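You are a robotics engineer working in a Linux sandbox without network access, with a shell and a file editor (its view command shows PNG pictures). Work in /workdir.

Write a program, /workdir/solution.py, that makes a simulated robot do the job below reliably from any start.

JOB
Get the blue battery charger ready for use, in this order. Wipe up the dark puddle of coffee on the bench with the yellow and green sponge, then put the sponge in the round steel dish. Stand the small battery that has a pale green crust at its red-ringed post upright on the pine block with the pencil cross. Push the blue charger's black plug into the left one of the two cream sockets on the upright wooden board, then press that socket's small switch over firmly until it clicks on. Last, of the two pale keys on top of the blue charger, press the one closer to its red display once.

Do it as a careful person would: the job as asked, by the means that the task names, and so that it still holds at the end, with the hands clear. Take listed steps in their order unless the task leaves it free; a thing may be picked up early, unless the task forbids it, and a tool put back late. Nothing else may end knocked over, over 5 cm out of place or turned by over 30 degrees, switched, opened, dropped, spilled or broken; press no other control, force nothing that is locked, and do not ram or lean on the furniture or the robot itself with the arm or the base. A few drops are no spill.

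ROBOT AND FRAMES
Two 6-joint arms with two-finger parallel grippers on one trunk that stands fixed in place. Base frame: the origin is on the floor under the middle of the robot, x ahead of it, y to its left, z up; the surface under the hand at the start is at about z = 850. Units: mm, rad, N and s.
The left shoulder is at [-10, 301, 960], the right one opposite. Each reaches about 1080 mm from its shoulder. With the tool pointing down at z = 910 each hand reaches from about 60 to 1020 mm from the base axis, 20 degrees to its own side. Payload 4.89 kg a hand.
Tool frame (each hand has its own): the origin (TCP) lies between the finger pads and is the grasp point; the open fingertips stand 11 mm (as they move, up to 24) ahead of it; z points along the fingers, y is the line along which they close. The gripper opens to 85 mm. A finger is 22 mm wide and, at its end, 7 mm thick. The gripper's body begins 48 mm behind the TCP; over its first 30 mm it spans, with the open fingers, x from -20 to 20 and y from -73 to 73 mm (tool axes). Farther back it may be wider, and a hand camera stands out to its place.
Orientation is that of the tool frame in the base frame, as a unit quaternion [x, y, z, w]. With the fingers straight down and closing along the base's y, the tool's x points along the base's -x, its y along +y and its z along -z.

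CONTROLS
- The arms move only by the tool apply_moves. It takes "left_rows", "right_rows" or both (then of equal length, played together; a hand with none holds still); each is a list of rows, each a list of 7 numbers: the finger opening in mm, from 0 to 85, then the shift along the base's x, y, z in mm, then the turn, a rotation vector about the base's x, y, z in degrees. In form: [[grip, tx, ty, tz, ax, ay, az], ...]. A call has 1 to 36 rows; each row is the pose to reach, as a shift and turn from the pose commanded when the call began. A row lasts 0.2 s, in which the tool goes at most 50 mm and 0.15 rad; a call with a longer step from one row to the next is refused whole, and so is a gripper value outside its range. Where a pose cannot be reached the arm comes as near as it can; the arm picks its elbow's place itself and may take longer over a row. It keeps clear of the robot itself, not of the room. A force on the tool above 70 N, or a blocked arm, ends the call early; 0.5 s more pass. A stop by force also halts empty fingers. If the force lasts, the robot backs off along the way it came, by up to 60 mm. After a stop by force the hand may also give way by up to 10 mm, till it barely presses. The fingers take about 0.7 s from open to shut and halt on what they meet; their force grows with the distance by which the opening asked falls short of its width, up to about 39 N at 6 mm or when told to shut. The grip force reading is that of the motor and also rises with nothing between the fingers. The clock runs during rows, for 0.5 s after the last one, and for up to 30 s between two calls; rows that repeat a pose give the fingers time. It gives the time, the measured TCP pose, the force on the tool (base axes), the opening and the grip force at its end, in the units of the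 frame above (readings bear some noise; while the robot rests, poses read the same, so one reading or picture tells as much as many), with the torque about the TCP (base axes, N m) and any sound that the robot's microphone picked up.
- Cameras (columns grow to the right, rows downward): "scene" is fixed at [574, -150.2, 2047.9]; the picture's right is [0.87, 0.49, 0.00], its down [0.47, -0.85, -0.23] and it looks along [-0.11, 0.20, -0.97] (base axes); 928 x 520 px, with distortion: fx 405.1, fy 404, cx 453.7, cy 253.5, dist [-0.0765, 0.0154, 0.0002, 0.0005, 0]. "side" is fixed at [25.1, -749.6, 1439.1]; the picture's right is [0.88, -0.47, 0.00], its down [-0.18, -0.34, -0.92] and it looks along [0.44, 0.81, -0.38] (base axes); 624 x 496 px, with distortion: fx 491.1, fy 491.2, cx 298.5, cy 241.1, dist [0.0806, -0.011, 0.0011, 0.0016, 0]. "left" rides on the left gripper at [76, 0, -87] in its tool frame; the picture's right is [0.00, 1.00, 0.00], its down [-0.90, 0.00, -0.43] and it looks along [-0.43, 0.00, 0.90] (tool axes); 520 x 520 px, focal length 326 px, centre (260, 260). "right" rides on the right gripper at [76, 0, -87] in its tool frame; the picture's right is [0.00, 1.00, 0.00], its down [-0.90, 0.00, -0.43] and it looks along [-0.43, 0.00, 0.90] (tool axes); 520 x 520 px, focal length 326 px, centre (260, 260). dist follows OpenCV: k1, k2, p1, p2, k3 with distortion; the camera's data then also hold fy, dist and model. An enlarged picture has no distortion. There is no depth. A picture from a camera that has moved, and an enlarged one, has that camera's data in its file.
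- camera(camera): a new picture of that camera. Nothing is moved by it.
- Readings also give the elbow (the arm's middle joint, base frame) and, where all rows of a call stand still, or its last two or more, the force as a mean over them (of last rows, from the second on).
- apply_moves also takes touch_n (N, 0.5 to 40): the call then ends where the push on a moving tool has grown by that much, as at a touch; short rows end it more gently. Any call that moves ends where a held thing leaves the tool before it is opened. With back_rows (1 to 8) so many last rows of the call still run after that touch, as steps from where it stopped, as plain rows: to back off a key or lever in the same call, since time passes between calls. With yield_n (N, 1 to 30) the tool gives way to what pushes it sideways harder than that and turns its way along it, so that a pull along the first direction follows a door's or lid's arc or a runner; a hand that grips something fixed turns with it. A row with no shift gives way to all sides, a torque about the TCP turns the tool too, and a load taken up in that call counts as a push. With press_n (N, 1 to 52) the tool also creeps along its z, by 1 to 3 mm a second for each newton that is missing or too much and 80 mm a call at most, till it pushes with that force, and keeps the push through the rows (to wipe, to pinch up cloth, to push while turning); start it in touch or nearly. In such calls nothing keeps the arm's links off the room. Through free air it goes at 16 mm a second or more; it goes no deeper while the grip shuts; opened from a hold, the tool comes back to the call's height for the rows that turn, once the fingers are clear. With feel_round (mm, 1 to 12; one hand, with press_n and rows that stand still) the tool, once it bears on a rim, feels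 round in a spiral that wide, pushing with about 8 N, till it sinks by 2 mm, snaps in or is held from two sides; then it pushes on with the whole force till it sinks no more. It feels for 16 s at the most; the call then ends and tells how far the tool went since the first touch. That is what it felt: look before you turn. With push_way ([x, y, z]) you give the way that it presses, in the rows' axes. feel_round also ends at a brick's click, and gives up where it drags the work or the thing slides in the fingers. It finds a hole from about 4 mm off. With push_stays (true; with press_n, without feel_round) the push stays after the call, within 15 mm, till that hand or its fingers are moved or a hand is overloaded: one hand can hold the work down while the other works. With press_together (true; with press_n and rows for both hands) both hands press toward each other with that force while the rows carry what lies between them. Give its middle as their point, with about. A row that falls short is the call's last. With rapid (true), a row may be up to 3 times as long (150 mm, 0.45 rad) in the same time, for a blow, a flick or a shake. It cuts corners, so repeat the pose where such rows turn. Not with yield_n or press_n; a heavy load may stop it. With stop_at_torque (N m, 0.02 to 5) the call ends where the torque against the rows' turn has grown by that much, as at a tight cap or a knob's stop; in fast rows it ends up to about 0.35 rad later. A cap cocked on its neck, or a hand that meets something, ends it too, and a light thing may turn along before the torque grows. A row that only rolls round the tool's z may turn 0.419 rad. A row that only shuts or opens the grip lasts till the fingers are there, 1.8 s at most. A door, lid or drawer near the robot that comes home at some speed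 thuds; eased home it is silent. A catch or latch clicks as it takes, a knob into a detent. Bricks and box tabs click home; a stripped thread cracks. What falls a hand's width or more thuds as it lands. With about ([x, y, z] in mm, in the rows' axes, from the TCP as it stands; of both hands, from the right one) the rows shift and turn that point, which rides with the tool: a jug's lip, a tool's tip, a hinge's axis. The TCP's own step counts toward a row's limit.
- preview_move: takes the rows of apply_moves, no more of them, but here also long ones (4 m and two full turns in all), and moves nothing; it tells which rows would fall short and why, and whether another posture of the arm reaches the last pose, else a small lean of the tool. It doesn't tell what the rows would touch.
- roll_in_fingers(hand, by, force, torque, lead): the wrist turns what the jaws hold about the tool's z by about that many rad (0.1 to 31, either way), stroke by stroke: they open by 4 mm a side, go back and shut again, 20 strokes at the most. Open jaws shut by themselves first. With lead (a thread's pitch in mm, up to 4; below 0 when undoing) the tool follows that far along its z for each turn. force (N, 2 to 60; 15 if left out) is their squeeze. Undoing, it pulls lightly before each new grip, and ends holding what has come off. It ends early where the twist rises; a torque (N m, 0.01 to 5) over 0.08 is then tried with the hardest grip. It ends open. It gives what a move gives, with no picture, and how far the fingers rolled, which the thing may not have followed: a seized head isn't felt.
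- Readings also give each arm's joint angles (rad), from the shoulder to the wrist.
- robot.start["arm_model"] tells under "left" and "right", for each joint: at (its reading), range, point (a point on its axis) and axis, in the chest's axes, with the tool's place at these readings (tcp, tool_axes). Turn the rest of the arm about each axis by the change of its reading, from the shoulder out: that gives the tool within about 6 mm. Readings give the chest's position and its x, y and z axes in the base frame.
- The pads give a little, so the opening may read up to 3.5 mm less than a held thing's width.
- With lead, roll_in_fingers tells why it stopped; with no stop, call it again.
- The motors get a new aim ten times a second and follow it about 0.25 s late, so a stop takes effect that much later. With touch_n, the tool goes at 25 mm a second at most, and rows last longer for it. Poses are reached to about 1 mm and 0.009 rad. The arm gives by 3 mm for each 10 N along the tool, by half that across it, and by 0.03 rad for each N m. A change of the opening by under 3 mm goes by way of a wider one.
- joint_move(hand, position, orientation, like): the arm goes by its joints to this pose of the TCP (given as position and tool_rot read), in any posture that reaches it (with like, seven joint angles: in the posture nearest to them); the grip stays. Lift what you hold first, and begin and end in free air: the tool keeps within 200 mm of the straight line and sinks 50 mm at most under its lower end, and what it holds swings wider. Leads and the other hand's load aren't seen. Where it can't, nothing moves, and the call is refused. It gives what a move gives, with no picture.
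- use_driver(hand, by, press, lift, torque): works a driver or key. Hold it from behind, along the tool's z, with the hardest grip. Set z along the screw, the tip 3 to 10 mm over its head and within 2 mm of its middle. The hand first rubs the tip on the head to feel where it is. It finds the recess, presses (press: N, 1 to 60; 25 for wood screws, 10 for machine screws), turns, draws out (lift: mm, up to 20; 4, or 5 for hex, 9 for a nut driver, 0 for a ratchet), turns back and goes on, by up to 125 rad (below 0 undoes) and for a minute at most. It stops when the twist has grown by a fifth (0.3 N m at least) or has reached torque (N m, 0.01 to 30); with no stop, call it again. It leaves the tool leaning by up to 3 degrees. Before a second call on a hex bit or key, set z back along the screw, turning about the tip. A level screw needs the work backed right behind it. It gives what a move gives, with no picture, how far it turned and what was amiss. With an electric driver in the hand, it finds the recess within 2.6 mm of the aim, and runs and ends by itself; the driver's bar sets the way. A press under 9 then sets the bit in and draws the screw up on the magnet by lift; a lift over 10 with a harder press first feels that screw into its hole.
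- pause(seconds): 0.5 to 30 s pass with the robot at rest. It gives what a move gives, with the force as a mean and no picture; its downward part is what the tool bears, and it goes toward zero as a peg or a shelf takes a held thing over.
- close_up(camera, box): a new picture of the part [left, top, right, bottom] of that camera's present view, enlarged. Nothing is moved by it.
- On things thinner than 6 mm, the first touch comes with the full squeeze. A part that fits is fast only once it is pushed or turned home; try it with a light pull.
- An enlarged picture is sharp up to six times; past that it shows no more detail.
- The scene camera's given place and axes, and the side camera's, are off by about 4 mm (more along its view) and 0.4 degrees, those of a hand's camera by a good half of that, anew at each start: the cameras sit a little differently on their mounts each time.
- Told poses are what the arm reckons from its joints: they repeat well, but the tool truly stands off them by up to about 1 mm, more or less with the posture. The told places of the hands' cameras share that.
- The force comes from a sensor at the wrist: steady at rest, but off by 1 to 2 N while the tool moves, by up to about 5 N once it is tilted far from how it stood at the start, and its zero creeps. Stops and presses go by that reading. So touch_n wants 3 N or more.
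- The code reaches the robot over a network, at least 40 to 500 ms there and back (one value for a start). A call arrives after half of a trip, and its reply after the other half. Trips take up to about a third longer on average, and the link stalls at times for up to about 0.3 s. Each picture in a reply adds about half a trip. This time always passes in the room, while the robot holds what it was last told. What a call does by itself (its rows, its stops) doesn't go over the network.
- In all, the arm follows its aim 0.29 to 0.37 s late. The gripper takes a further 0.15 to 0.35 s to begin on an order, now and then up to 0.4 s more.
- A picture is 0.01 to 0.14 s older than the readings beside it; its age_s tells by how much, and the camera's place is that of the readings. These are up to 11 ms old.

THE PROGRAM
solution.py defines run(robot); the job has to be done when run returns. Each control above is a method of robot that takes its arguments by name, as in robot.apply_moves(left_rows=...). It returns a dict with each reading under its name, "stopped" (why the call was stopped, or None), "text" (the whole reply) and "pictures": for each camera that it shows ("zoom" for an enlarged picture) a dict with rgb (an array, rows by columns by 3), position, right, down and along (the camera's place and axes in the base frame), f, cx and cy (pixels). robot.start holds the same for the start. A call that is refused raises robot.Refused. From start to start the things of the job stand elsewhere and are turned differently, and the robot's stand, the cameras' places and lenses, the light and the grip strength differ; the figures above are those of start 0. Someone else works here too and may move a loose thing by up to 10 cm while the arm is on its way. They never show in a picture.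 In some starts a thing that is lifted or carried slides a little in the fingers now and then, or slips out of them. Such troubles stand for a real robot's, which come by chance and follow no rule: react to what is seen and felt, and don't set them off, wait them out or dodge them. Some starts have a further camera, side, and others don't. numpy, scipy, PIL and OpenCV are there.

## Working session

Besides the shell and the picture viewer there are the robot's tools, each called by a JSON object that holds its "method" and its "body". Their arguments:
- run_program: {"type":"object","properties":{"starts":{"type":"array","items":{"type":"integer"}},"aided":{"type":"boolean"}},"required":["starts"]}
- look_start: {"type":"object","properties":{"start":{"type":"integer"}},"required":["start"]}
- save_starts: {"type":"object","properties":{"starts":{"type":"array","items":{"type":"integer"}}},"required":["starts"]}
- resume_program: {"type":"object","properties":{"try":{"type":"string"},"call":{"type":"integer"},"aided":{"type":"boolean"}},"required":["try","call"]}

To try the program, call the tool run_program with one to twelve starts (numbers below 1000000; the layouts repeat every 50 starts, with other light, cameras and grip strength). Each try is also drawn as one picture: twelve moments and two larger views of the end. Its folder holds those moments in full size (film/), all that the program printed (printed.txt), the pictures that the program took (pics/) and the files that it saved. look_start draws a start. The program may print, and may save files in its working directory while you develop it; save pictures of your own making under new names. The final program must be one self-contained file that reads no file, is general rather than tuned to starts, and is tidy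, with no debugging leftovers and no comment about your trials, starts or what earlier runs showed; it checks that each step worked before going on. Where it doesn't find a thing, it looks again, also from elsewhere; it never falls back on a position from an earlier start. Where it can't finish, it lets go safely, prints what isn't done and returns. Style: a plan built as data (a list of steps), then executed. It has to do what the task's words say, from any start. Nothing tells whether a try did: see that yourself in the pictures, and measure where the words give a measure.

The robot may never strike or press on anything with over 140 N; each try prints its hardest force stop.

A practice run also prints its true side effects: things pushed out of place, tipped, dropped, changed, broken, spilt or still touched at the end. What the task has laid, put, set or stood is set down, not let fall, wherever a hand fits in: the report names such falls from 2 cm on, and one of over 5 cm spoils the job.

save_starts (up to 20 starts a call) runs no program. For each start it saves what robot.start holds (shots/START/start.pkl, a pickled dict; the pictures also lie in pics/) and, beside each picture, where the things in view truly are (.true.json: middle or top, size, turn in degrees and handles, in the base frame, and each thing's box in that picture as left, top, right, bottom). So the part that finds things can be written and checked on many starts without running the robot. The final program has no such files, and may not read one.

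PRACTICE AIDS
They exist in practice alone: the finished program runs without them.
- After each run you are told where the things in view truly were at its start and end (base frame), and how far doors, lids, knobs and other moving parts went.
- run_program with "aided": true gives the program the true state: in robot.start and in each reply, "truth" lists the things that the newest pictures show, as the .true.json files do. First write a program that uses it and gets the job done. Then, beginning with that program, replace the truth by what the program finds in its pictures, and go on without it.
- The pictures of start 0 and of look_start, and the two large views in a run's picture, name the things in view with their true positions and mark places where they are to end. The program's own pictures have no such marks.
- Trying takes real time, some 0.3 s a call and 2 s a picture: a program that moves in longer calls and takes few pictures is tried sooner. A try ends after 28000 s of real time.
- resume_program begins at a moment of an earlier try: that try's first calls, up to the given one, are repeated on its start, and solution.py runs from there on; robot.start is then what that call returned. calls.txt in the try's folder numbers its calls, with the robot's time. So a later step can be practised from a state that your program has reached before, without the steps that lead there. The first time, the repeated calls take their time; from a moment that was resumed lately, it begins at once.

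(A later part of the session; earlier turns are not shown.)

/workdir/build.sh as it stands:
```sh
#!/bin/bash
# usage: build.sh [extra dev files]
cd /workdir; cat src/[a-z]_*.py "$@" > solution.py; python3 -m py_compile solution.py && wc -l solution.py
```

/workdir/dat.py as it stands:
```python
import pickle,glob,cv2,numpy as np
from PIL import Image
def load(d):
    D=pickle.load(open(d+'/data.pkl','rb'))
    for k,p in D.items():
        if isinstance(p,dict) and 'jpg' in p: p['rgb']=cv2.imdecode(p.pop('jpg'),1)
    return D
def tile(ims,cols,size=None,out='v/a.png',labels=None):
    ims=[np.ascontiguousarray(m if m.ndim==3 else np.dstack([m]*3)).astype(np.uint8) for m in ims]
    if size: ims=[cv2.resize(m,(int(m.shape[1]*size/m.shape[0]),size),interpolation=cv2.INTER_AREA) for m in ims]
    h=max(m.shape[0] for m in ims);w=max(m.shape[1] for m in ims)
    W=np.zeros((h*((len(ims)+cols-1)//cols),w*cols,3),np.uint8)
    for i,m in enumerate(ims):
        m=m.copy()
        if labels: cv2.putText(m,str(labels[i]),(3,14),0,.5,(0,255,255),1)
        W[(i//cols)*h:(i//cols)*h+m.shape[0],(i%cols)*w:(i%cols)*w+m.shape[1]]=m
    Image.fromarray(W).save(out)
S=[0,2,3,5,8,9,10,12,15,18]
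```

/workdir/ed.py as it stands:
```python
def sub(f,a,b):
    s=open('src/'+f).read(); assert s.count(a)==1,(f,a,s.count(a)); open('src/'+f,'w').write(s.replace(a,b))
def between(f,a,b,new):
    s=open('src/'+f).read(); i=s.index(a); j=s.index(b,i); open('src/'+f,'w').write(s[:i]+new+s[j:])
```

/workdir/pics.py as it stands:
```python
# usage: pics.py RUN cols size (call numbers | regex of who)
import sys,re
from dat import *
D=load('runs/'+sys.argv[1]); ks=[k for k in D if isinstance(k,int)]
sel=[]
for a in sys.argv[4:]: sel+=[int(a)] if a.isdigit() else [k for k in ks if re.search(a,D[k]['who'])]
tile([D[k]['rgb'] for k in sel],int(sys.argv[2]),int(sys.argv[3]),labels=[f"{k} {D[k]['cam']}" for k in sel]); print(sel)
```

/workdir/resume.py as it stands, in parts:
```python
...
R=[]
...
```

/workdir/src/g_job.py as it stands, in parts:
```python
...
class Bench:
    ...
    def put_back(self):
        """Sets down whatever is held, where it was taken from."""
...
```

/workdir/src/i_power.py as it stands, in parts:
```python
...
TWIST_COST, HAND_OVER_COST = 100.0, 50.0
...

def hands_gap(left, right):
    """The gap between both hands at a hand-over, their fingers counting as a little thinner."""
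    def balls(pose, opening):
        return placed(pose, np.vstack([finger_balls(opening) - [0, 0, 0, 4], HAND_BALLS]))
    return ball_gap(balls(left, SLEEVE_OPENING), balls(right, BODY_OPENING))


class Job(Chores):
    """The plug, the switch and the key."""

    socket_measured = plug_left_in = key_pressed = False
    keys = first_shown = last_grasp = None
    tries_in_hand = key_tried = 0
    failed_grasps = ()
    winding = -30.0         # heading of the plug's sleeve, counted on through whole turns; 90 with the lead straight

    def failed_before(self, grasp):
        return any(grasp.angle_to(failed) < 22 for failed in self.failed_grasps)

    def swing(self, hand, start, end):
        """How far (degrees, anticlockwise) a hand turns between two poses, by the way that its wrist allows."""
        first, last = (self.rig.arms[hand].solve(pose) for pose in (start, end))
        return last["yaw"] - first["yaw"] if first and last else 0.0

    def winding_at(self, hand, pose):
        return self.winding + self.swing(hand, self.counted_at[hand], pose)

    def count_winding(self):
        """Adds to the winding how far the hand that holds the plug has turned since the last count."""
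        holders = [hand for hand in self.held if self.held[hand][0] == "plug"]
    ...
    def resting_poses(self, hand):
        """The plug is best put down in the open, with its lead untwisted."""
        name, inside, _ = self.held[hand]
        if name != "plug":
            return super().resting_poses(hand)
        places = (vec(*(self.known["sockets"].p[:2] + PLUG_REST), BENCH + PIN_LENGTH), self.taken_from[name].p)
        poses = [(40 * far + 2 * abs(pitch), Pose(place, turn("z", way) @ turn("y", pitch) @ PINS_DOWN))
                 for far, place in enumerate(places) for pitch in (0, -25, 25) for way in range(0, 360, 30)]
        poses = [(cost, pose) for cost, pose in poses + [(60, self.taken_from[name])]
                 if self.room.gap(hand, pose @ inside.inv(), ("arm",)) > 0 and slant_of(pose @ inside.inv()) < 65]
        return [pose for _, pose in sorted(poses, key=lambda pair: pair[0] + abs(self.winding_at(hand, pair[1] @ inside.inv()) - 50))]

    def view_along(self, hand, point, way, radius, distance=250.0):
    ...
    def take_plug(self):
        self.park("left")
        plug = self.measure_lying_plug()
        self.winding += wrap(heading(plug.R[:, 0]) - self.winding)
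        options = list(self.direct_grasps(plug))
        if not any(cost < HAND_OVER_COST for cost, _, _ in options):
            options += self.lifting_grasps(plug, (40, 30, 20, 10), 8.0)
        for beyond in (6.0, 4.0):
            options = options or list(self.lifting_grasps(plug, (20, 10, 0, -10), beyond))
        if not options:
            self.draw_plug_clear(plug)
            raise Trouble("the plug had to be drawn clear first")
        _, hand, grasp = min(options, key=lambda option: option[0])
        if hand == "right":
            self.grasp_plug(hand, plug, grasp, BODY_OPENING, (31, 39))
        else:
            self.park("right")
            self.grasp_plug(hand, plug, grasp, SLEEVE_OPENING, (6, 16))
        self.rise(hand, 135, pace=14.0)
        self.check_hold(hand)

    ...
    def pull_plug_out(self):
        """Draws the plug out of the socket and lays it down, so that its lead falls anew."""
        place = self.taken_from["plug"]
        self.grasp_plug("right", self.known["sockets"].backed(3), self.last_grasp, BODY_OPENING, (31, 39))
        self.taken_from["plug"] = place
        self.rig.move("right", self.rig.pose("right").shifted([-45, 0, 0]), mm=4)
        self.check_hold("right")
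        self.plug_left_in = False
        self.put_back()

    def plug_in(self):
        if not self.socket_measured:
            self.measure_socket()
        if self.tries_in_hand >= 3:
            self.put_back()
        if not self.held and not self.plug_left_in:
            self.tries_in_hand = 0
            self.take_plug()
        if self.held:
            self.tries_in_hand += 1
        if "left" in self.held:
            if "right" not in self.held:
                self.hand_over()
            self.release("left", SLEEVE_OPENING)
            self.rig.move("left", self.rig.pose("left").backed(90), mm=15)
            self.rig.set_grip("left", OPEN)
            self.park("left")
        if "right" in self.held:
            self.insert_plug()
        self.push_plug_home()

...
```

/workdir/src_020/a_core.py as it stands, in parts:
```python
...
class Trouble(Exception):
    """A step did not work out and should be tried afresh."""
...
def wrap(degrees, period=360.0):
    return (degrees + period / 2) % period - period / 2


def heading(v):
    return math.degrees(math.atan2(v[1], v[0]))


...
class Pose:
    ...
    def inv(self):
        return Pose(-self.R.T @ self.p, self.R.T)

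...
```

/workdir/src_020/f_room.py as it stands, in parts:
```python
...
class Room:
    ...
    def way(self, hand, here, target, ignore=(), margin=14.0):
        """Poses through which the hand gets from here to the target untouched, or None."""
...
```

{"method": "resume_program", "body": {"try": "024_start119", "call": 195}}

```text
start 119: the program ran to its end; ended at 1484 s after 436 calls; force stops 0; side effects: none; picture: runs/025_start119/film.png
truly, at the start (base frame, mm): sponge middle [380.0, 238.0, 866.0]; steel parts dish middle [348.0, 577.0, 871.0], turned -110.0 degrees; gate battery middle [495.0, -290.0, 897.0], turned -87.0 degrees; marked pine block middle [276.0, -91.0, 867.0], turned 91.0 degrees; blue charger plug middle [521.0, -104.0, 871.0], turned -67.0 degrees; inner bench outlet middle [648.0, -250.0, 1003.0], turned -90.0 degrees; inner bench outlet switch middle [625.0, -245.0, 1033.0], turned to 0.0 degrees (shut 0.0, open 48.0); rate key middle [781.0, 274.0, 940.0], slid to -0.0 (shut 0.0, open 2.0); outer bench outlet switch middle [625.0, -345.0, 1033.0], turned to 0.0 degrees (shut 0.0, open 48.0); cartridge fuse middle [384.0, -170.0, 857.0], turned -80.0 degrees
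truly, at the end (base frame, mm): sponge middle [352.0, 577.0, 880.0]; steel parts dish middle [348.0, 577.0, 871.0], turned -110.0 degrees; gate battery middle [276.0, -90.0, 932.0], turned -89.0 degrees; marked pine block middle [276.0, -91.0, 867.0], turned 91.0 degrees; blue charger plug middle [500.0, 0.0, 877.0], turned -67.0 degrees; inner bench outlet middle [648.0, -250.0, 1003.0], turned -90.0 degrees; inner bench outlet switch middle [625.0, -245.0, 1033.0], turned to 0.0 degrees (shut 0.0, open 48.0); rate key middle [781.0, 274.0, 940.0], slid to -0.0 (shut 0.0, open 2.0); outer bench outlet switch middle [625.0, -345.0, 1033.0], turned to 0.0 degrees (shut 0.0, open 48.0); alarm battery middle [510.0, -500.0, 897.0], turned -98.0 degrees; wire brush middle [400.0, -500.0, 870.0], turned -85.0 degrees; degreaser spray middle [275.0, -710.0, 985.0], turned -90.0 degrees; cartridge fuse middle [384.0, -245.0, 857.0], turned -105.0 degrees
truly, parts that move: inner bench outlet switch turns from 0 (shut) to 48 (open) degrees: 0 at the start, 0 to 0 on the way, 0 at the end; rate key slides from 0 (shut) to 2 (open) mm: -0 at the start, -0 to -0 on the way, -0 at the end; outer bench outlet switch turns from 0 (shut) to 48 (open) degrees: 0 at the start, 0 to 0 on the way, 0 at the end; blue charger black clamp lever turns from 0 (shut) to 28 (open) degrees: -0 at the start, -0 to -0 on the way, -0 at the end; blue charger red clamp lever turns from 0 (shut) to 28 (open) degrees: -0 at the start, -0 to -0 on the way, -0 at the end; spray bottle trigger turns from 0 (shut) to 20 (open) degrees: -0 at the start, -0 to -0 on the way, -0 at the end; start key slides from 0 (shut) to 2 (open) mm: -0 at the start, -0 to -0 on the way, -0 at the end
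Trying to push the plug into the left socket: the plug stuck short of home and had to be drawn out.
Trying to push the plug into the left socket: the plug has turned too far in the fingers.
Trying to push the plug into the left socket: the plug has turned too far in the fingers.
Trying to push the plug into the left socket: the plug has turned too far in the fingers.
Trying to push the plug into the left socket: the pins did not go into the slots.
Trying to push the plug into the left socket: could not make out how the plug sits in the right hand.
Trying to push the plug into the left socket: could not make out how the plug sits in the right hand.
Trying to push the plug into the left socket: the fingers met something on their way round the plug.
Trying to push the plug into the left socket: the left hand missed the plug.
Trying to push the plug into the left socket: the fingers met something on their way round the plug.
Trying to push the plug into the left socket: the fingers met something on their way round the plug.
Trying to push the plug into the left socket: the fingers met something on their way round the plug.
Not done: push the plug into the left socket; switch the socket on; press the key nearer the display; see that the sponge and the battery have stayed in place; take the hands clear.
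```

```bash
cd /workdir && grep -v "travel_to_any\|park \|pic " runs/025_start119/log.txt | sed -n 25,175p | grep "#\|close_on\|release\|feel" | cut -c1-170; python pics.py 025_start119 6 260 "^close_picture < view_along < measure_held"
```

```text
225 t537.1 r [572.5, -250.6, 987.8] F[-1.9, -2.3, 2.1] T[0.25, 0.04, 0.32] o0.0/10.4 {'touch_n': 5.0} feel < push_plug_home < plug_in STOP stopped in row 10 (right hand):
   # SHIFT [0.32 0.8  3.32]
235 t558.2 r [607.8, -250.3, 994.9] F[-0.7, -3.0, 2.4] T[0.3, 0.13, 0.39] o53.6/0.1 {'touch_n': 6.0} feel < grasp_plug < pull_plug_out < push_plug_home < plug_in  
   # WINDING 123.64
236 t560.3 r [607.4, -250.4, 995.1] F[-1.1, -2.6, 2.7] T[0.27, 0.13, 0.33] o36.6/20.1  set_grip < close_on < grasp_plug < pull_plug_out < push_plug_home < pl  
239 t572.1 r [571.3, 12.5, 903.8] F[-0.6, -0.2, 0.3] T[0.11, -0.07, 0.01] o36.6/18.7 {'touch_n': 4.0} feel < set_down < put_back < pull_plug_out < push_plug_home < plug_i
   # WINDING 28.45
240 t574.2 r [571.0, 12.5, 904.1] F[-0.6, -0.2, 0.6] T[0.17, -0.09, -0.03] o64.4/0.1  set_grip < release < release < set_down < put_back < pull_plug_out < p  
   # Trying to push the plug into the left socket: the plug stuck short of home and had to be drawn out.
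   # STATE take_plug call 245 t 582.9
   # fit 0.75 [0.8  0.7  0.62] [586.7   65.83 868.22] z [-0.2  -0.97  0.12] x [-0.94  0.16 -0.3 ] vs first guess 84.15 [  5.19 -13.18 -13.38] off [0.42 0.34 0.61]
   # SHIFT [1.52 0.53 0.8 ]
259 t618.5 l [556.7, 87.4, 877.3] F[-0.7, 0.0, 1.0] T[-0.05, -0.08, 0.0] o32.6/0.1 {'touch_n': 6.0} feel < grasp_plug < take_plug < plug_in  
   # WINDING 170.58
260 t620.5 l [556.6, 87.4, 877.4] F[-0.7, -0.4, 0.2] T[0.01, -0.06, 0.0] o13.3/20.6  set_grip < close_on < grasp_plug < take_plug < plug_in  
   # STATE hand_over call 261 t 624.0
   # WINDING 170.58
   # fit 0.71 [0.75 0.62 0.67] [ 549.34  -13.21 1009.9 ] z [-0.86 -0.2  -0.48] x [-0.01  0.93 -0.37] vs first guess 2.08 [ 1.89  2.05 -0.57] off [0.93 0.76 0.16]
   # SHIFT [-0.26  2.23  0.55]
272 t653.5 r [567.3, -16.0, 1024.4] F[-1.8, -0.4, -0.4] T[0.11, -0.12, -0.09] o54.4/0.1 {'touch_n': 6.0} feel < grasp_plug < hand_over < plug_in  
   # WINDING 97.14
273 t656.0 r [567.3, -16.0, 1024.3] F[-1.9, -0.1, -0.3] T[0.03, -0.21, -0.08] o36.3/20.8  set_grip < close_on < grasp_plug < hand_over < plug_in  
   # WINDING 97.22
274 t657.8 l [548.8, 21.8, 1022.5] F[0.5, -0.7, -0.8] T[0.07, 0.02, 0.02] o31.8/0.1  set_grip < release < release < plug_in  
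   # STATE insert_plug call 277 t 667.1
   # fit 0.76 [0.8  0.8  0.52] [ 587.58 -250.2   986.14] z [ 0.99 -0.01 -0.13] x [-0.13 -0.01 -0.99] vs first guess 7.62 [1.78 0.12 0.7 ] off [1.3  1.5  1.39 0.14]
   # fit 0.78 [0.81 0.83 0.58] [ 585.97 -250.75  985.53] z [ 1.    0.02 -0.09] x [-0.09 -0.01 -1.  ] vs first guess 5.41 [ 0.29 -0.05 -0.23] off [1.26 1.37 1.18 0.13]
   # fit 0.77 [0.81 0.83 0.51] [ 585.78 -251.12  985.09] z [ 1.   -0.01 -0.08] x [-0.08  0.01 -1.  ] vs first guess 4.63 [ 0.23 -0.2  -0.24] off [0.86 1.58 1.02 0.15]
   # fit 0.72 [0.74 0.84 0.5 ] [ 586.42 -250.83  985.67] z [ 1.   -0.02 -0.04] x [-0.04 -0.   -1.  ] vs first guess 2.64 [ 0.73 -0.2  -0.18] off [0.81 0.83 0.7  0.11]
   # AIM [ 631.48 -250.52  986.19]
   # fit 0.73 [0.82 0.5  0.64] [ 609.3  -250.28  984.54] z [ 0.93  0.01 -0.36] x [-0.36  0.   -0.93] vs first guess 21.22 [ 0.    0.14 -1.5 ] off [0.14 0.05]
319 t748.7 r [574.6, 25.4, 908.7] F[0.1, -0.4, 2.2] T[0.12, 0.06, 0.05] o36.3/19.8 {'touch_n': 4.0} feel < set_down < put_back < line_up < insert_plug < plug_in STOP stop
   # WINDING 85.09
320 t750.5 r [574.5, 25.4, 908.8] F[0.4, -0.7, -0.3] T[0.13, 0.07, 0.02] o64.4/0.1  set_grip < release < release < set_down < put_back < line_up < insert_  
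   # Trying to push the plug into the left socket: the plug has turned too far in the fingers.
   # STATE take_plug call 325 t 759.4
   # fit 0.7 [0.72 0.76 0.56] [519.17  52.05 876.29] z [ 0.47 -0.83  0.3 ] x [ 0.87  0.38 -0.31] vs first guess 87.55 [  7.38  -4.61 -12.1 ] off [0.61 0.2  0.44]
   # SHIFT [1.03 0.44 0.35]
339 t795.5 l [545.6, 78.1, 879.7] F[0.0, 0.4, 0.4] T[0.02, -0.02, 0.01] o31.4/0.0 {'touch_n': 6.0} feel < grasp_plug < take_plug < plug_in  
   # WINDING 23.56
340 t797.5 l [545.7, 77.9, 880.4] F[0.1, -2.1, 1.4] T[0.03, -0.05, -0.03] o9.6/20.3  set_grip < close_on < grasp_plug < take_plug < plug_in  
   # STATE hand_over call 341 t 800.9
   # WINDING 23.69
   # fit 0.37 [0.43 0.29 0.23] [535.9  -23.61 997.15] z [ 0.51 -0.15 -0.85] x [ 0.11  0.99 -0.11] vs first guess 33.36 [-11.05  -8.13 -13.18] off [1.34 1.27 0.09]
   # fit 0.67 [0.73 0.75 0.29] [534.78 -22.44 995.38] z [ 0.46 -0.03 -0.89] x [0.15 0.99 0.04] vs first guess 41.69 [-11.29  -0.2  -16.56] off [0.95 0.85 0.06]
   # SHIFT [-0.13 -0.85 -0.29]
352 t828.9 r [523.3, -32.7, 1012.7] F[-1.4, -2.2, 0.5] T[0.24, -0.21, 0.05] o54.0/0.0 {'touch_n': 6.0} feel < grasp_plug < hand_over < plug_in  
   # WINDING 70.31
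353 t831.0 r [523.4, -32.9, 1012.5] F[-1.2, -2.2, 0.5] T[0.25, -0.18, 0.08] o36.6/20.3  set_grip < close_on < grasp_plug < hand_over < plug_in  
   # WINDING 70.3
354 t833.0 l [548.7, 19.9, 1017.8] F[0.8, -1.6, -0.5] T[0.16, 0.13, -0.15] o32.6/0.2  set_grip < release < release < plug_in  
   # STATE insert_plug call 357 t 841.9
   # fit 0.79 [0.81 0.87 0.57] [ 587.53 -251.03  986.06] z [ 1.    0.03 -0.07] x [-0.07  0.01 -1.  ] vs first guess 4.38 [ 1.68 -0.04  0.23] off [0.82 0.7  0.7  0.09]
   # AIM [ 632.67 -250.32  985.85]
   # fit 0.73 [0.8  0.7  0.48] [ 610.14 -251.37  985.01] z [ 0.88 -0.06 -0.46] x [-0.46  0.03 -0.89] vs first guess 27.54 [-0.77 -0.98 -1.31] off [0.19 0.05]
372 t877.2 r [572.2, 20.0, 906.4] F[0.5, -0.8, 2.2] T[0.11, 0.11, 0.06] o36.6/20.4 {'touch_n': 4.0} feel < set_down < put_back < line_up < insert_plug < plug_in STOP stop
   # WINDING 51.84
373 t879.2 r [572.7, 20.3, 905.9] F[0.4, -1.0, 0.4] T[0.15, 0.03, 0.05] o64.8/0.1  set_grip < release < release < set_down < put_back < line_up < insert_  
   # Trying to push the plug into the left socket: the plug has turned too far in the fingers.
   # STATE take_plug call 378 t 888.1
   # fit 0.7 [0.71 0.77 0.52] [524.83  52.49 875.15] z [ 0.44 -0.85  0.27] x [ 0.88  0.36 -0.29] vs first guess 98.19 [  6.46  -5.89 -14.73] off [0.16 0.34 0.34]
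   # SHIFT [1.03 1.03 0.44]
392 t924.5 l [551.5, 78.0, 880.4] F[0.1, 0.6, 0.9] T[0.0, -0.03, 0.02] o31.4/0.0 {'touch_n': 6.0} feel < grasp_plug < take_plug < plug_in  
   # WINDING 22.31
393 t926.3 l [551.8, 77.6, 879.9] F[-0.6, -0.5, 0.3] T[0.0, 0.0, -0.04] o13.3/20.7  set_grip < close_on < grasp_plug < take_plug < plug_in  
   # STATE hand_over call 394 t 929.7
   # WINDING 22.31
   # fit 0.66 [0.69 0.56 0.7 ] [ 548.24  -20.25 1007.31] z [ 0.76 -0.15 -0.63] x [-0.03  0.96 -0.27] vs first guess 11.21 [ 1.26 -4.82 -2.75] off [0.65 0.3  0.04]
   # SHIFT [-0.2   0.33 -0.18]
405 t956.6 r [532.7, -26.6, 1023.2] F[-0.7, -2.2, 0.8] T[0.24, -0.11, 0.18] o54.4/0.0 {'touch_n': 6.0} feel < grasp_plug < hand_over < plug_in  
   # WINDING 70.59
406 t958.6 r [532.6, -26.6, 1023.2] F[-0.4, -2.1, 1.6] T[0.18, -0.02, 0.18] o36.6/21.3  set_grip < close_on < grasp_plug < hand_over < plug_in  
   # WINDING 70.4
407 t960.4 l [548.6, 19.2, 1017.9] F[0.6, -1.4, -0.6] T[0.16, 0.1, -0.12] o31.4/0.1  set_grip < release < release < plug_in  
   # STATE insert_plug call 410 t 969.1
   # fit 0.74 [0.78 0.82 0.48] [ 584.23 -250.49  986.37] z [ 0.99 -0.01 -0.16] x [-0.16  0.   -0.99] vs first guess 9.0 [-0.99  0.12  0.95] off [1.58 1.51 1.66 0.15]
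   # fit 0.74 [0.81 0.8  0.36] [ 587.63 -250.83  985.43] z [ 0.97 -0.02 -0.25] x [-0.25 -0.   -0.97] vs first guess 14.44 [ 1.34 -0.54  0.23] off [0.62 0.46 0.11 0.06]
   # fit 0.74 [0.76 0.81 0.58] [ 584.24 -250.6   985.06] z [ 0.99  0.03 -0.14] x [-0.14 -0.01 -0.99] vs first guess 8.43 [-0.85  0.67 -0.97] off [1.21 1.57 1.37 0.04]
438 t1025.3 r [572.5, 21.8, 907.5] F[-0.1, -0.7, 2.2] T[0.13, 0.07, 0.04] o36.6/21.2 {'touch_n': 4.0} feel < set_down < put_back < line_up < insert_plug < plug_in STOP st
   # WINDING 50.28
439 t1027.1 r [572.4, 21.8, 907.6] F[0.3, -0.4, 0.1] T[0.1, 0.02, 0.02] o64.4/0.1  set_grip < release < release < set_down < put_back < line_up < insert_  
[198, 200, 202, 264, 266, 281, 283, 285, 290, 292, 294, 299, 301, 303, 307, 309, 311, 344, 346, 360, 362, 364, 397, 399, 413, 415, 417, 422, 424, 426, 430, 432, 434, 463, 465, 479, 481, 483, 509, 511, 513, 520, 522, 524]
```

View /workdir/v/a.png

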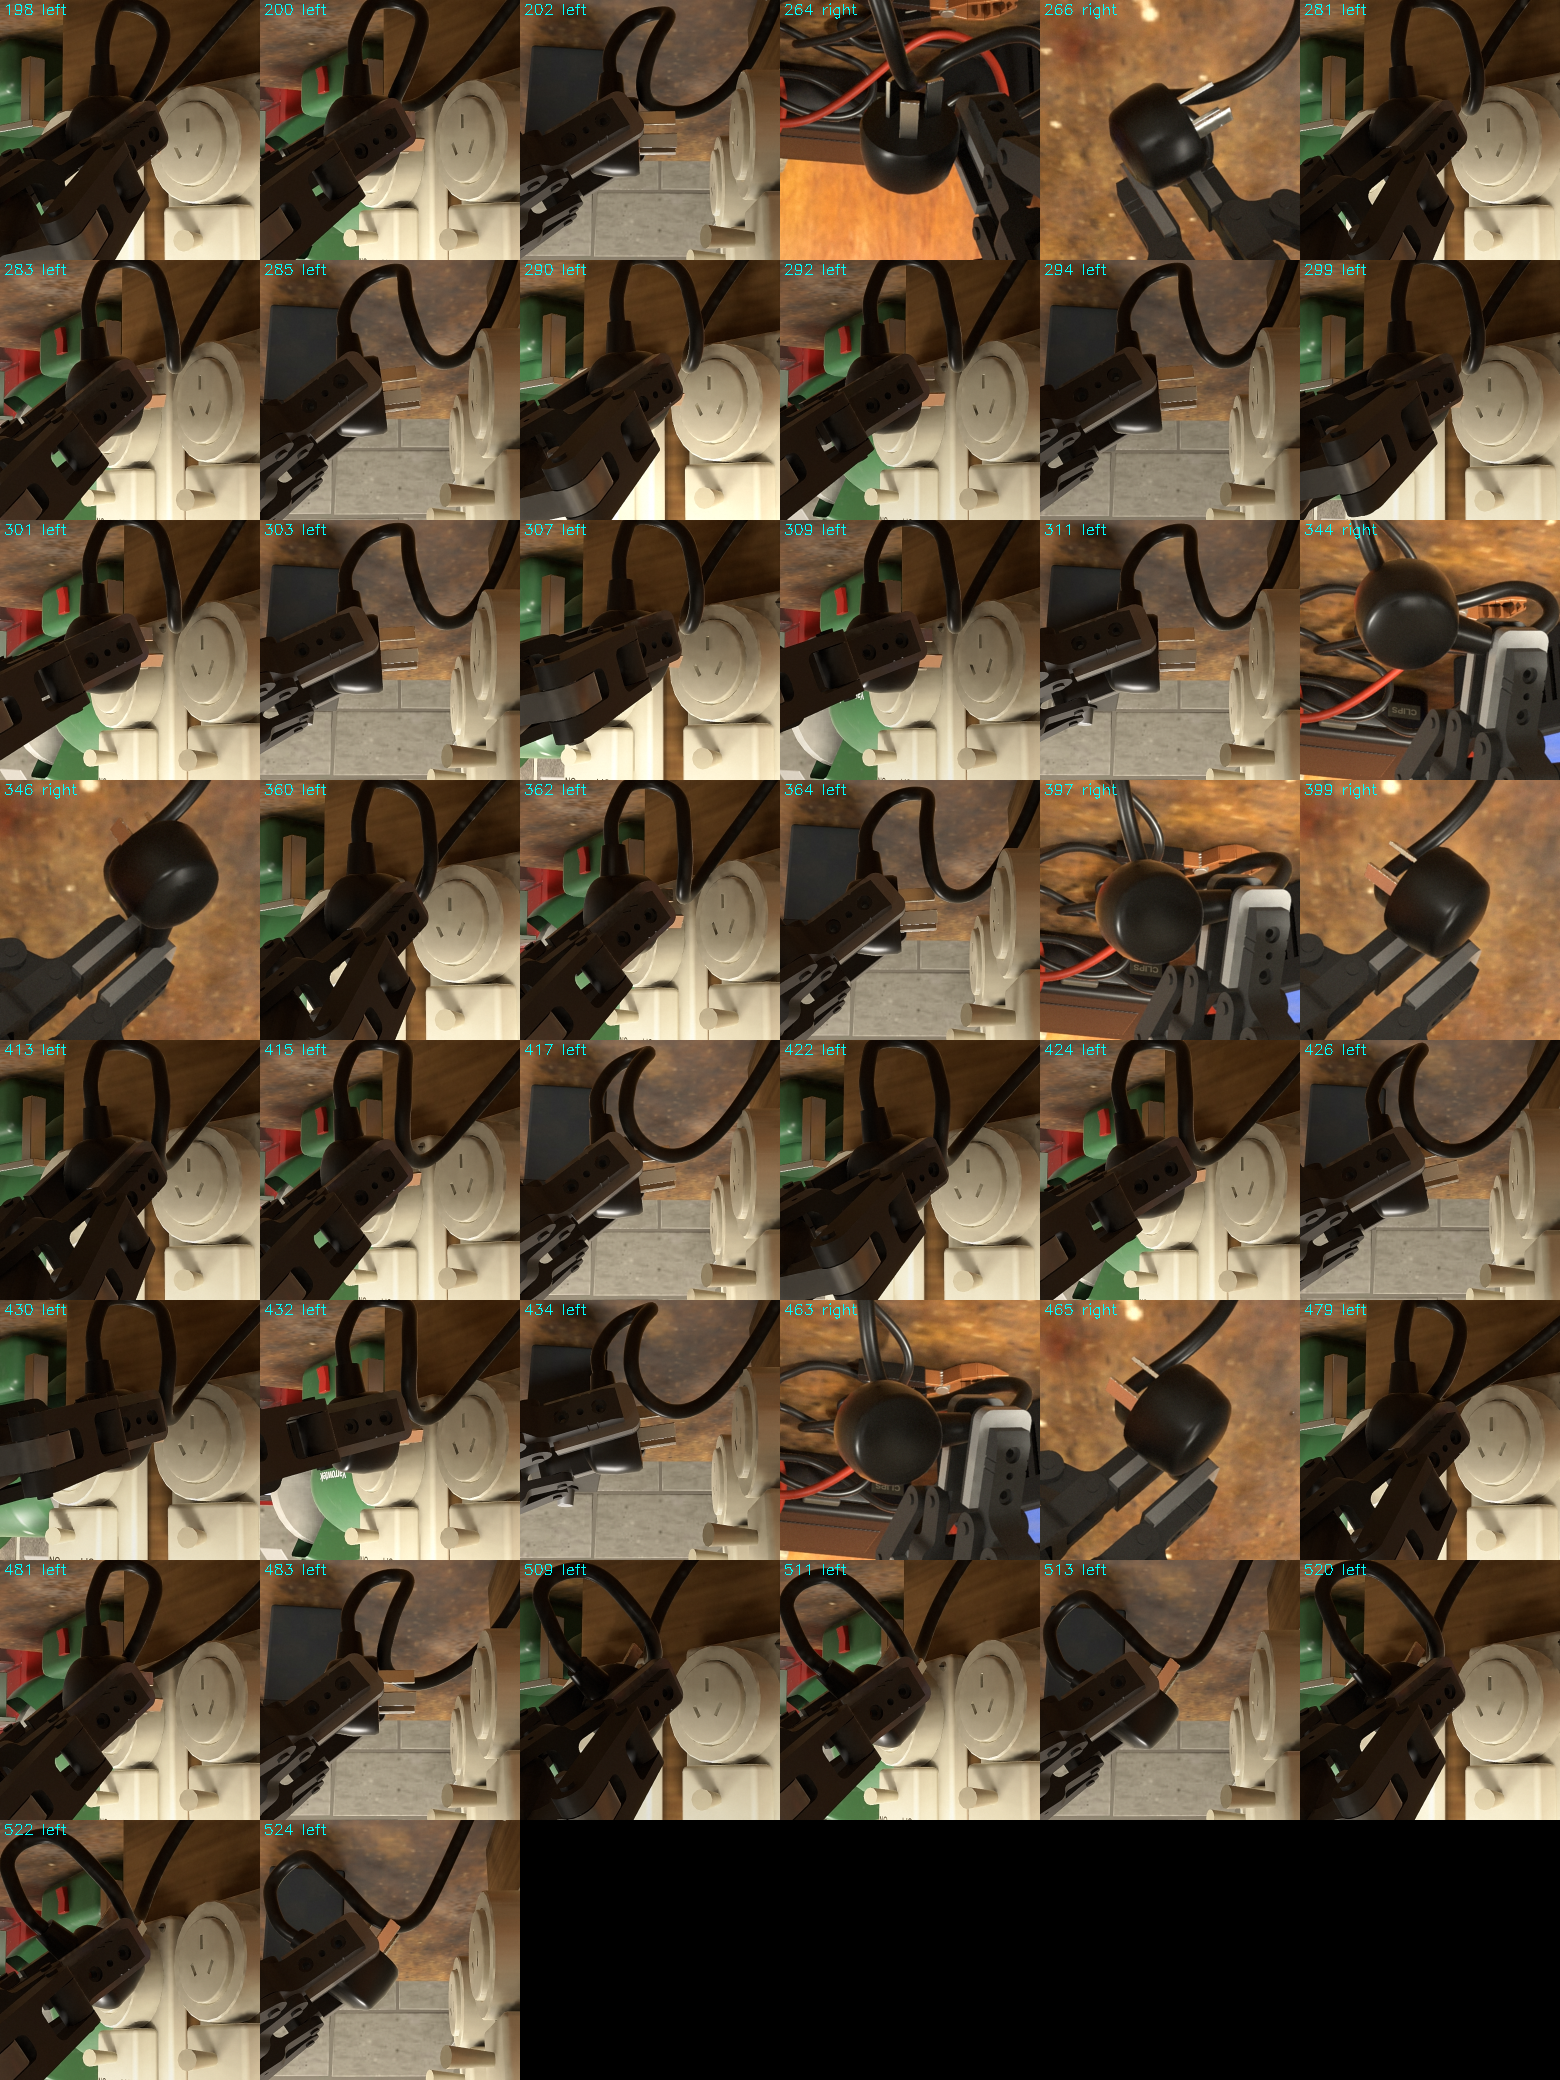

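```bash
cd /workdir && for d in runs/02[03]_*; do echo -n "$(basename $d):$(grep -m1 WINDING $d/log.txt | cut -c14-19) "; done; echo; grep -n "STATE\|WINDING\|Trying" runs/023_start119/log.txt | cut -c1-100 | head -24; grep -n "twist_cost\|put_back" src/i_power.py | cut -c1-150
```

```text
020_start100:-98.47 020_start105:-144.3 020_start107:-43.93 020_start110:-107.2 020_start115:-187.4 020_start170:-206.3 020_start177:-192.0 020_start32:-183.3 020_start33:-185.8 020_start72:-9.75 020_start73:-75.42 020_start88:-84.11 023_start101:113.79 023_start111:130.94 023_start112:-171.7 023_start113:130.24 023_start117:144.91 023_start118:-143.4 023_start119:-172.6 023_start120:-206.4 023_start121:104.9 023_start125:7.03 023_start131:112.05 023_start135:3.33 
1:   # STATE look_round call 0 t 0.0
9:   # STATE wipe_up_coffee call 6 t 11.8
34:   # STATE stow_sponge call 29 t 64.8
44:   # STATE stand_battery call 37 t 81.4
71:   # STATE plug_in call 62 t 143.5
77:   # STATE take_plug call 67 t 150.5
94:   # WINDING -172.65
97:   # STATE hand_over call 83 t 199.0
98:   # WINDING -172.65
113:   # WINDING 81.86
115:   # WINDING 81.9
120:   # STATE insert_plug call 100 t 248.7
150:   # Trying to push the plug into the left socket: the pins did not go into the slots.
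153:   # STATE insert_plug call 126 t 310.5
167:   # WINDING 64.8
171:   # Trying to push the plug into the left socket: the plug has turned too far in the fingers.
175:   # STATE take_plug call 144 t 350.4
198:   # Trying to push the plug into the left socket: the plug had to be drawn clear first.
202:   # STATE take_plug call 168 t 411.5
226:   # Trying to push the plug into the left socket: the plug had to be drawn clear first.
230:   # STATE take_plug call 193 t 474.5
253:   # Trying to push the plug into the left socket: the plug had to be drawn clear first.
257:   # STATE take_plug call 217 t 533.4
280:   # Trying to push the plug into the left socket: the plug had to be drawn clear first.
36:def twist_cost(winding):
209:                yield cost + 0.04 * abs(swing) + 0.1 * slant_of(pose) + twist_cost(self.winding + swing), "right", grasp
242:                            options.append((extra + cost + twist_cost(winding + first + second), len(options), left, right))
335:                grasp = min(free, key=lambda grasp: twist_cost(
346:                self.put_back()
455:        self.put_back()
461:            self.put_back()
```

```bash
cd /workdir && python - <<'E'
from ed import *
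between('i_power.py','def twist_cost(winding):','def hands_gap','')
s=open('src/i_power.py').read()
s=s.replace('+ twist_cost(','+ self.twist_cost(').replace('grasp: twist_cost(','grasp: self.twist_cost(')
open('src/i_power.py','w').write(s)
sub('i_power.py','''    winding = -30.0         # heading of the plug's sleeve, counted on through whole turns; 90 with the lead straight
''','''    winding = -30.0         # heading of the plug's sleeve, counted on through whole turns; 90 with the lead straight
    first_winding = None
    keep_curl = False       # whether a lead that was found curled goes to the socket as it is, rather than unwound

    def twist_cost(self, winding):
        """The cost of bringing the plug to the socket with that winding: high if it is a full turn off."""
        return TWIST_COST * (abs(winding - (-180 if self.keep_curl else 180)) > 180)
''')
sub('i_power.py','''        """The plug is best put down in the open, with its lead untwisted."""''','''        """The plug is best put down in the open, with its lead wound as the next try wants it."""''')
sub('i_power.py','''        return [pose for _, pose in sorted(poses, key=lambda pair: pair[0] + abs(self.winding_at(hand, pair[1] @ inside.inv()) - 50))]
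''','''        wanted = self.first_winding if self.keep_curl else 50
        return [pose for _, pose in sorted(poses, key=lambda pair: pair[0] + abs(self.winding_at(hand, pair[1] @ inside.inv()) - wanted))]

    def start_over(self):
        """Lays the plug down; a curled lead, which can stand in the plug's way, is next wound the other way."""
        self.keep_curl = self.first_winding < 0 and not self.keep_curl
        self.put_back()
''')
sub('i_power.py','''        self.winding += wrap(heading(plug.R[:, 0]) - self.winding)
''','''        self.winding += wrap(heading(plug.R[:, 0]) - self.winding)
        if self.first_winding is None:
            self.first_winding = self.winding
''')
sub('i_power.py','''                self.put_back()
                raise Trouble("the plug has turned too far''','''                self.start_over()
                raise Trouble("the plug has turned too far''')
sub('i_power.py','''        self.plug_left_in = False
        self.put_back()''','''        self.plug_left_in = False
        self.start_over()''')
sub('i_power.py','''        if self.tries_in_hand >= 3:
            self.put_back()''','''        if self.held and self.tries_in_hand >= 3:
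            self.start_over()''')
sub('i_power.py','''        """Draws the plug out of the socket and lays it down, so that its lead falls anew."""
''','')
E
echo "Job.first_winding=-172.6" > /tmp/fw.py; python resume.py 024_start119:insert_plug 023_start119:insert_plug /tmp/fw.py
```

```text
2429 solution.py
024_start119 insert_plug call 195 478.6
023_start119 insert_plug call 100 248.7
```

{"method": "resume_program", "body": {"try": "024_start119", "call": 195}}

```text
start 119: the program ran to its end; ended at 886 s after 174 calls; force stops 0; side effects: none; picture: runs/026_start119/film.png
truly, at the start (base frame, mm): sponge middle [380.0, 238.0, 866.0]; steel parts dish middle [348.0, 577.0, 871.0], turned -110.0 degrees; gate battery middle [495.0, -290.0, 897.0], turned -87.0 degrees; marked pine block middle [276.0, -91.0, 867.0], turned 91.0 degrees; blue charger plug middle [521.0, -104.0, 871.0], turned -67.0 degrees; inner bench outlet middle [648.0, -250.0, 1003.0], turned -90.0 degrees; inner bench outlet switch middle [625.0, -245.0, 1033.0], turned to 0.0 degrees (shut 0.0, open 48.0); rate key middle [781.0, 274.0, 940.0], slid to -0.0 (shut 0.0, open 2.0); outer bench outlet switch middle [625.0, -345.0, 1033.0], turned to 0.0 degrees (shut 0.0, open 48.0); cartridge fuse middle [384.0, -170.0, 857.0], turned -80.0 degrees
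truly, at the end (base frame, mm): sponge middle [352.0, 577.0, 880.0]; steel parts dish middle [348.0, 577.0, 871.0], turned -110.0 degrees; gate battery middle [276.0, -90.0, 932.0], turned -89.0 degrees; marked pine block middle [276.0, -91.0, 867.0], turned 91.0 degrees; blue charger plug middle [626.0, -250.0, 979.0], turned -90.0 degrees; inner bench outlet middle [648.0, -250.0, 1003.0], turned -90.0 degrees; inner bench outlet switch middle [625.0, -255.0, 1033.0], turned to 48.0 degrees (shut 0.0, open 48.0); rate key middle [781.0, 274.0, 940.0], slid to -0.0 (shut 0.0, open 2.0); outer bench outlet switch middle [625.0, -345.0, 1033.0], turned to 0.0 degrees (shut 0.0, open 48.0); wire brush middle [400.0, -500.0, 870.0], turned -85.0 degrees; alarm battery middle [510.0, -500.0, 897.0], turned -98.0 degrees; degreaser spray middle [275.0, -710.0, 985.0], turned -90.0 degrees; cartridge fuse middle [384.0, -245.0, 857.0], turned -105.0 degrees
truly, parts that move: inner bench outlet switch turns from 0 (shut) to 48 (open) degrees: 0 at the start, 0 to 48 on the way, 48 at the end; rate key slides from 0 (shut) to 2 (open) mm: -0 at the start, -0 to -0 on the way, -0 at the end; outer bench outlet switch turns from 0 (shut) to 48 (open) degrees: 0 at the start, 0 to 0 on the way, 0 at the end; blue charger black clamp lever turns from 0 (shut) to 28 (open) degrees: -0 at the start, -0 to -0 on the way, -0 at the end; blue charger red clamp lever turns from 0 (shut) to 28 (open) degrees: -0 at the start, -0 to -0 on the way, -0 at the end; start key slides from 0 (shut) to 2 (open) mm: -0 at the start, -0 to -0 on the way, -0 at the end; spray bottle trigger turns from 0 (shut) to 20 (open) degrees: -0 at the start, -0 to -0 on the way, -0 at the end; multimeter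 dial turns from 0 (shut) to 180 (open) degrees: 0 at the start, 0 to 0 on the way, 0 at the end
Trying to push the plug into the left socket: the plug stuck short of home and had to be drawn out.
Trying to push the plug into the left socket: the plug has turned too far in the fingers.
The job is done.
```

{"method": "resume_program", "body": {"try": "023_start119", "call": 100}}

```text
start 119: the program ran to its end; ended at 400 s after 75 calls; force stops 0; side effects: none; picture: runs/027_start119/film.png
truly, at the start (base frame, mm): sponge middle [380.0, 238.0, 866.0]; steel parts dish middle [348.0, 577.0, 871.0], turned -110.0 degrees; gate battery middle [495.0, -290.0, 897.0], turned -87.0 degrees; marked pine block middle [276.0, -91.0, 867.0], turned 91.0 degrees; blue charger plug middle [521.0, -104.0, 871.0], turned -67.0 degrees; inner bench outlet middle [648.0, -250.0, 1003.0], turned -90.0 degrees; inner bench outlet switch middle [625.0, -245.0, 1033.0], turned to 0.0 degrees (shut 0.0, open 48.0); rate key middle [781.0, 274.0, 940.0], slid to -0.0 (shut 0.0, open 2.0); outer bench outlet switch middle [625.0, -345.0, 1033.0], turned to 0.0 degrees (shut 0.0, open 48.0); cartridge fuse middle [384.0, -170.0, 857.0], turned -80.0 degrees
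truly, at the end (base frame, mm): sponge middle [352.0, 577.0, 880.0]; steel parts dish middle [348.0, 577.0, 871.0], turned -110.0 degrees; gate battery middle [276.0, -90.0, 932.0], turned -89.0 degrees; marked pine block middle [276.0, -91.0, 867.0], turned 91.0 degrees; blue charger plug middle [626.0, -250.0, 979.0], turned -90.0 degrees; inner bench outlet middle [648.0, -250.0, 1003.0], turned -90.0 degrees; inner bench outlet switch middle [625.0, -255.0, 1033.0], turned to 48.0 degrees (shut 0.0, open 48.0); rate key middle [781.0, 274.0, 940.0], slid to -0.0 (shut 0.0, open 2.0); outer bench outlet switch middle [625.0, -345.0, 1033.0], turned to 0.0 degrees (shut 0.0, open 48.0); wire brush middle [400.0, -500.0, 870.0], turned -85.0 degrees; alarm battery middle [510.0, -500.0, 897.0], turned -98.0 degrees; degreaser spray middle [275.0, -710.0, 985.0], turned -90.0 degrees; cartridge fuse middle [384.0, -245.0, 857.0], turned -105.0 degrees
truly, parts that move: inner bench outlet switch turns from 0 (shut) to 48 (open) degrees: 0 at the start, 0 to 48 on the way, 48 at the end; rate key slides from 0 (shut) to 2 (open) mm: -0 at the start, -0 to -0 on the way, -0 at the end; outer bench outlet switch turns from 0 (shut) to 48 (open) degrees: 0 at the start, 0 to 0 on the way, 0 at the end; start key slides from 0 (shut) to 2 (open) mm: -0 at the start, -0 to -0 on the way, -0 at the end; blue charger black clamp lever turns from 0 (shut) to 28 (open) degrees: -0 at the start, -0 to -0 on the way, -0 at the end; blue charger red clamp lever turns from 0 (shut) to 28 (open) degrees: -0 at the start, -0 to -0 on the way, -0 at the end; drill chuck turns from 0 (shut) to 360 (open) degrees: 0 at the start, 0 to 0 on the way, 0 at the end; drill trigger slides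 from 0 (shut) to 7 (open) mm: -0 at the start, -0 to -0 on the way, -0 at the end
The job is done.
```

```bash
cd /workdir && grep "WINDING\|Trying\|STATE\|AIM\|DEPTH" runs/026_start119/log.txt | cut -c1-100 | tr '\n' '|' | sed 's/   # //g'; echo; grep "fit\|AIM\|DEPTH" runs/027_start119/log.txt | cut -c1-150; python pics.py 026_start119 6 250 "^close_picture < close_in"
```

```text
STATE plug_in call 195 t 478.6|STATE insert_plug call 195 t 478.6|AIM [ 633.81 -250.16  986.41]|DEPTH True|WINDING 123.83|WINDING 123.83|WINDING -3.18|Trying to push the plug into the left socket: the plug stuck short of home and had to be drawn |STATE take_plug call 246 t 586.9|WINDING 35.69|STATE insert_plug call 261 t 625.6|AIM [ 630.74 -250.73  986.59]|WINDING 7.42|Trying to push the plug into the left socket: the plug has turned too far in the fingers.|STATE take_plug call 281 t 680.2|WINDING 45.57|STATE hand_over call 297 t 727.6|WINDING 45.64|WINDING 84.23|WINDING 84.23|STATE insert_plug call 313 t 767.2|AIM [ 632.89 -250.26  985.37]|DEPTH True|WINDING 159.29|STATE switch_on call 344 t 826.5|STATE press_key call 354 t 850.2|STATE see_all_holds call 362 t 869.3|STATE clear_hands call 368 t 881.3|
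   # fit 0.75 [0.74 0.86 0.63] [ 585.59 -249.71  986.94] z [ 0.99  0.05 -0.09] x [-0.09  0.01 -1.  ] vs first guess 6.2 [0.31 0.62 1.33] off [0.81 0.6
   # fit 0.79 [0.84 0.83 0.54] [ 585.31 -250.88  984.91] z [ 1.   -0.05 -0.04] x [-0.04  0.01 -1.  ] vs first guess 3.74 [-0.94 -0.68 -0.51] off [1.17
   # AIM [ 630.71 -250.51  985.75]
   # fit 0.76 [0.78 0.75 0.66] [ 608.38 -251.47  985.83] z [ 0.98 -0.01 -0.21] x [-0.21  0.   -0.98] vs first guess 12.16 [-0.13  0.04 -0.12] off [0.1
   # fit 0.73 [0.73 0.75 0.66] [ 609.11 -250.37  985.5 ] z [ 1.    0.   -0.05] x [-0.05  0.   -1.  ] vs first guess 2.98 [ 0.21  0.12 -0.01] off [0.18
   # fit 0.72 [0.72 0.75 0.65] [ 608.78 -250.65  985.74] z [ 1.   -0.02 -0.01] x [-0.01 -0.   -1.  ] vs first guess 1.39 [ 0.16 -0.27 -0.13] off [0.18
   # DEPTH True
[205, 206, 323, 324]
```

View /workdir/v/a.png

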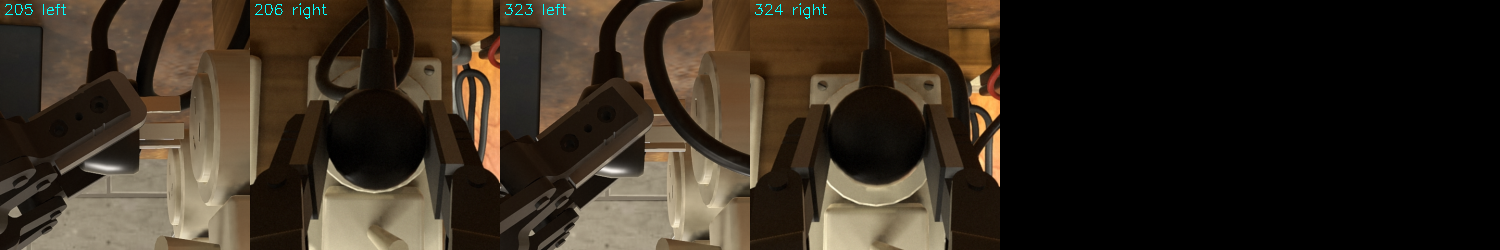

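```bash
cd /workdir && rm -rf src_021 && cp -r src src_021 && ./build.sh dev.py
```

```text
2427 solution.py
```

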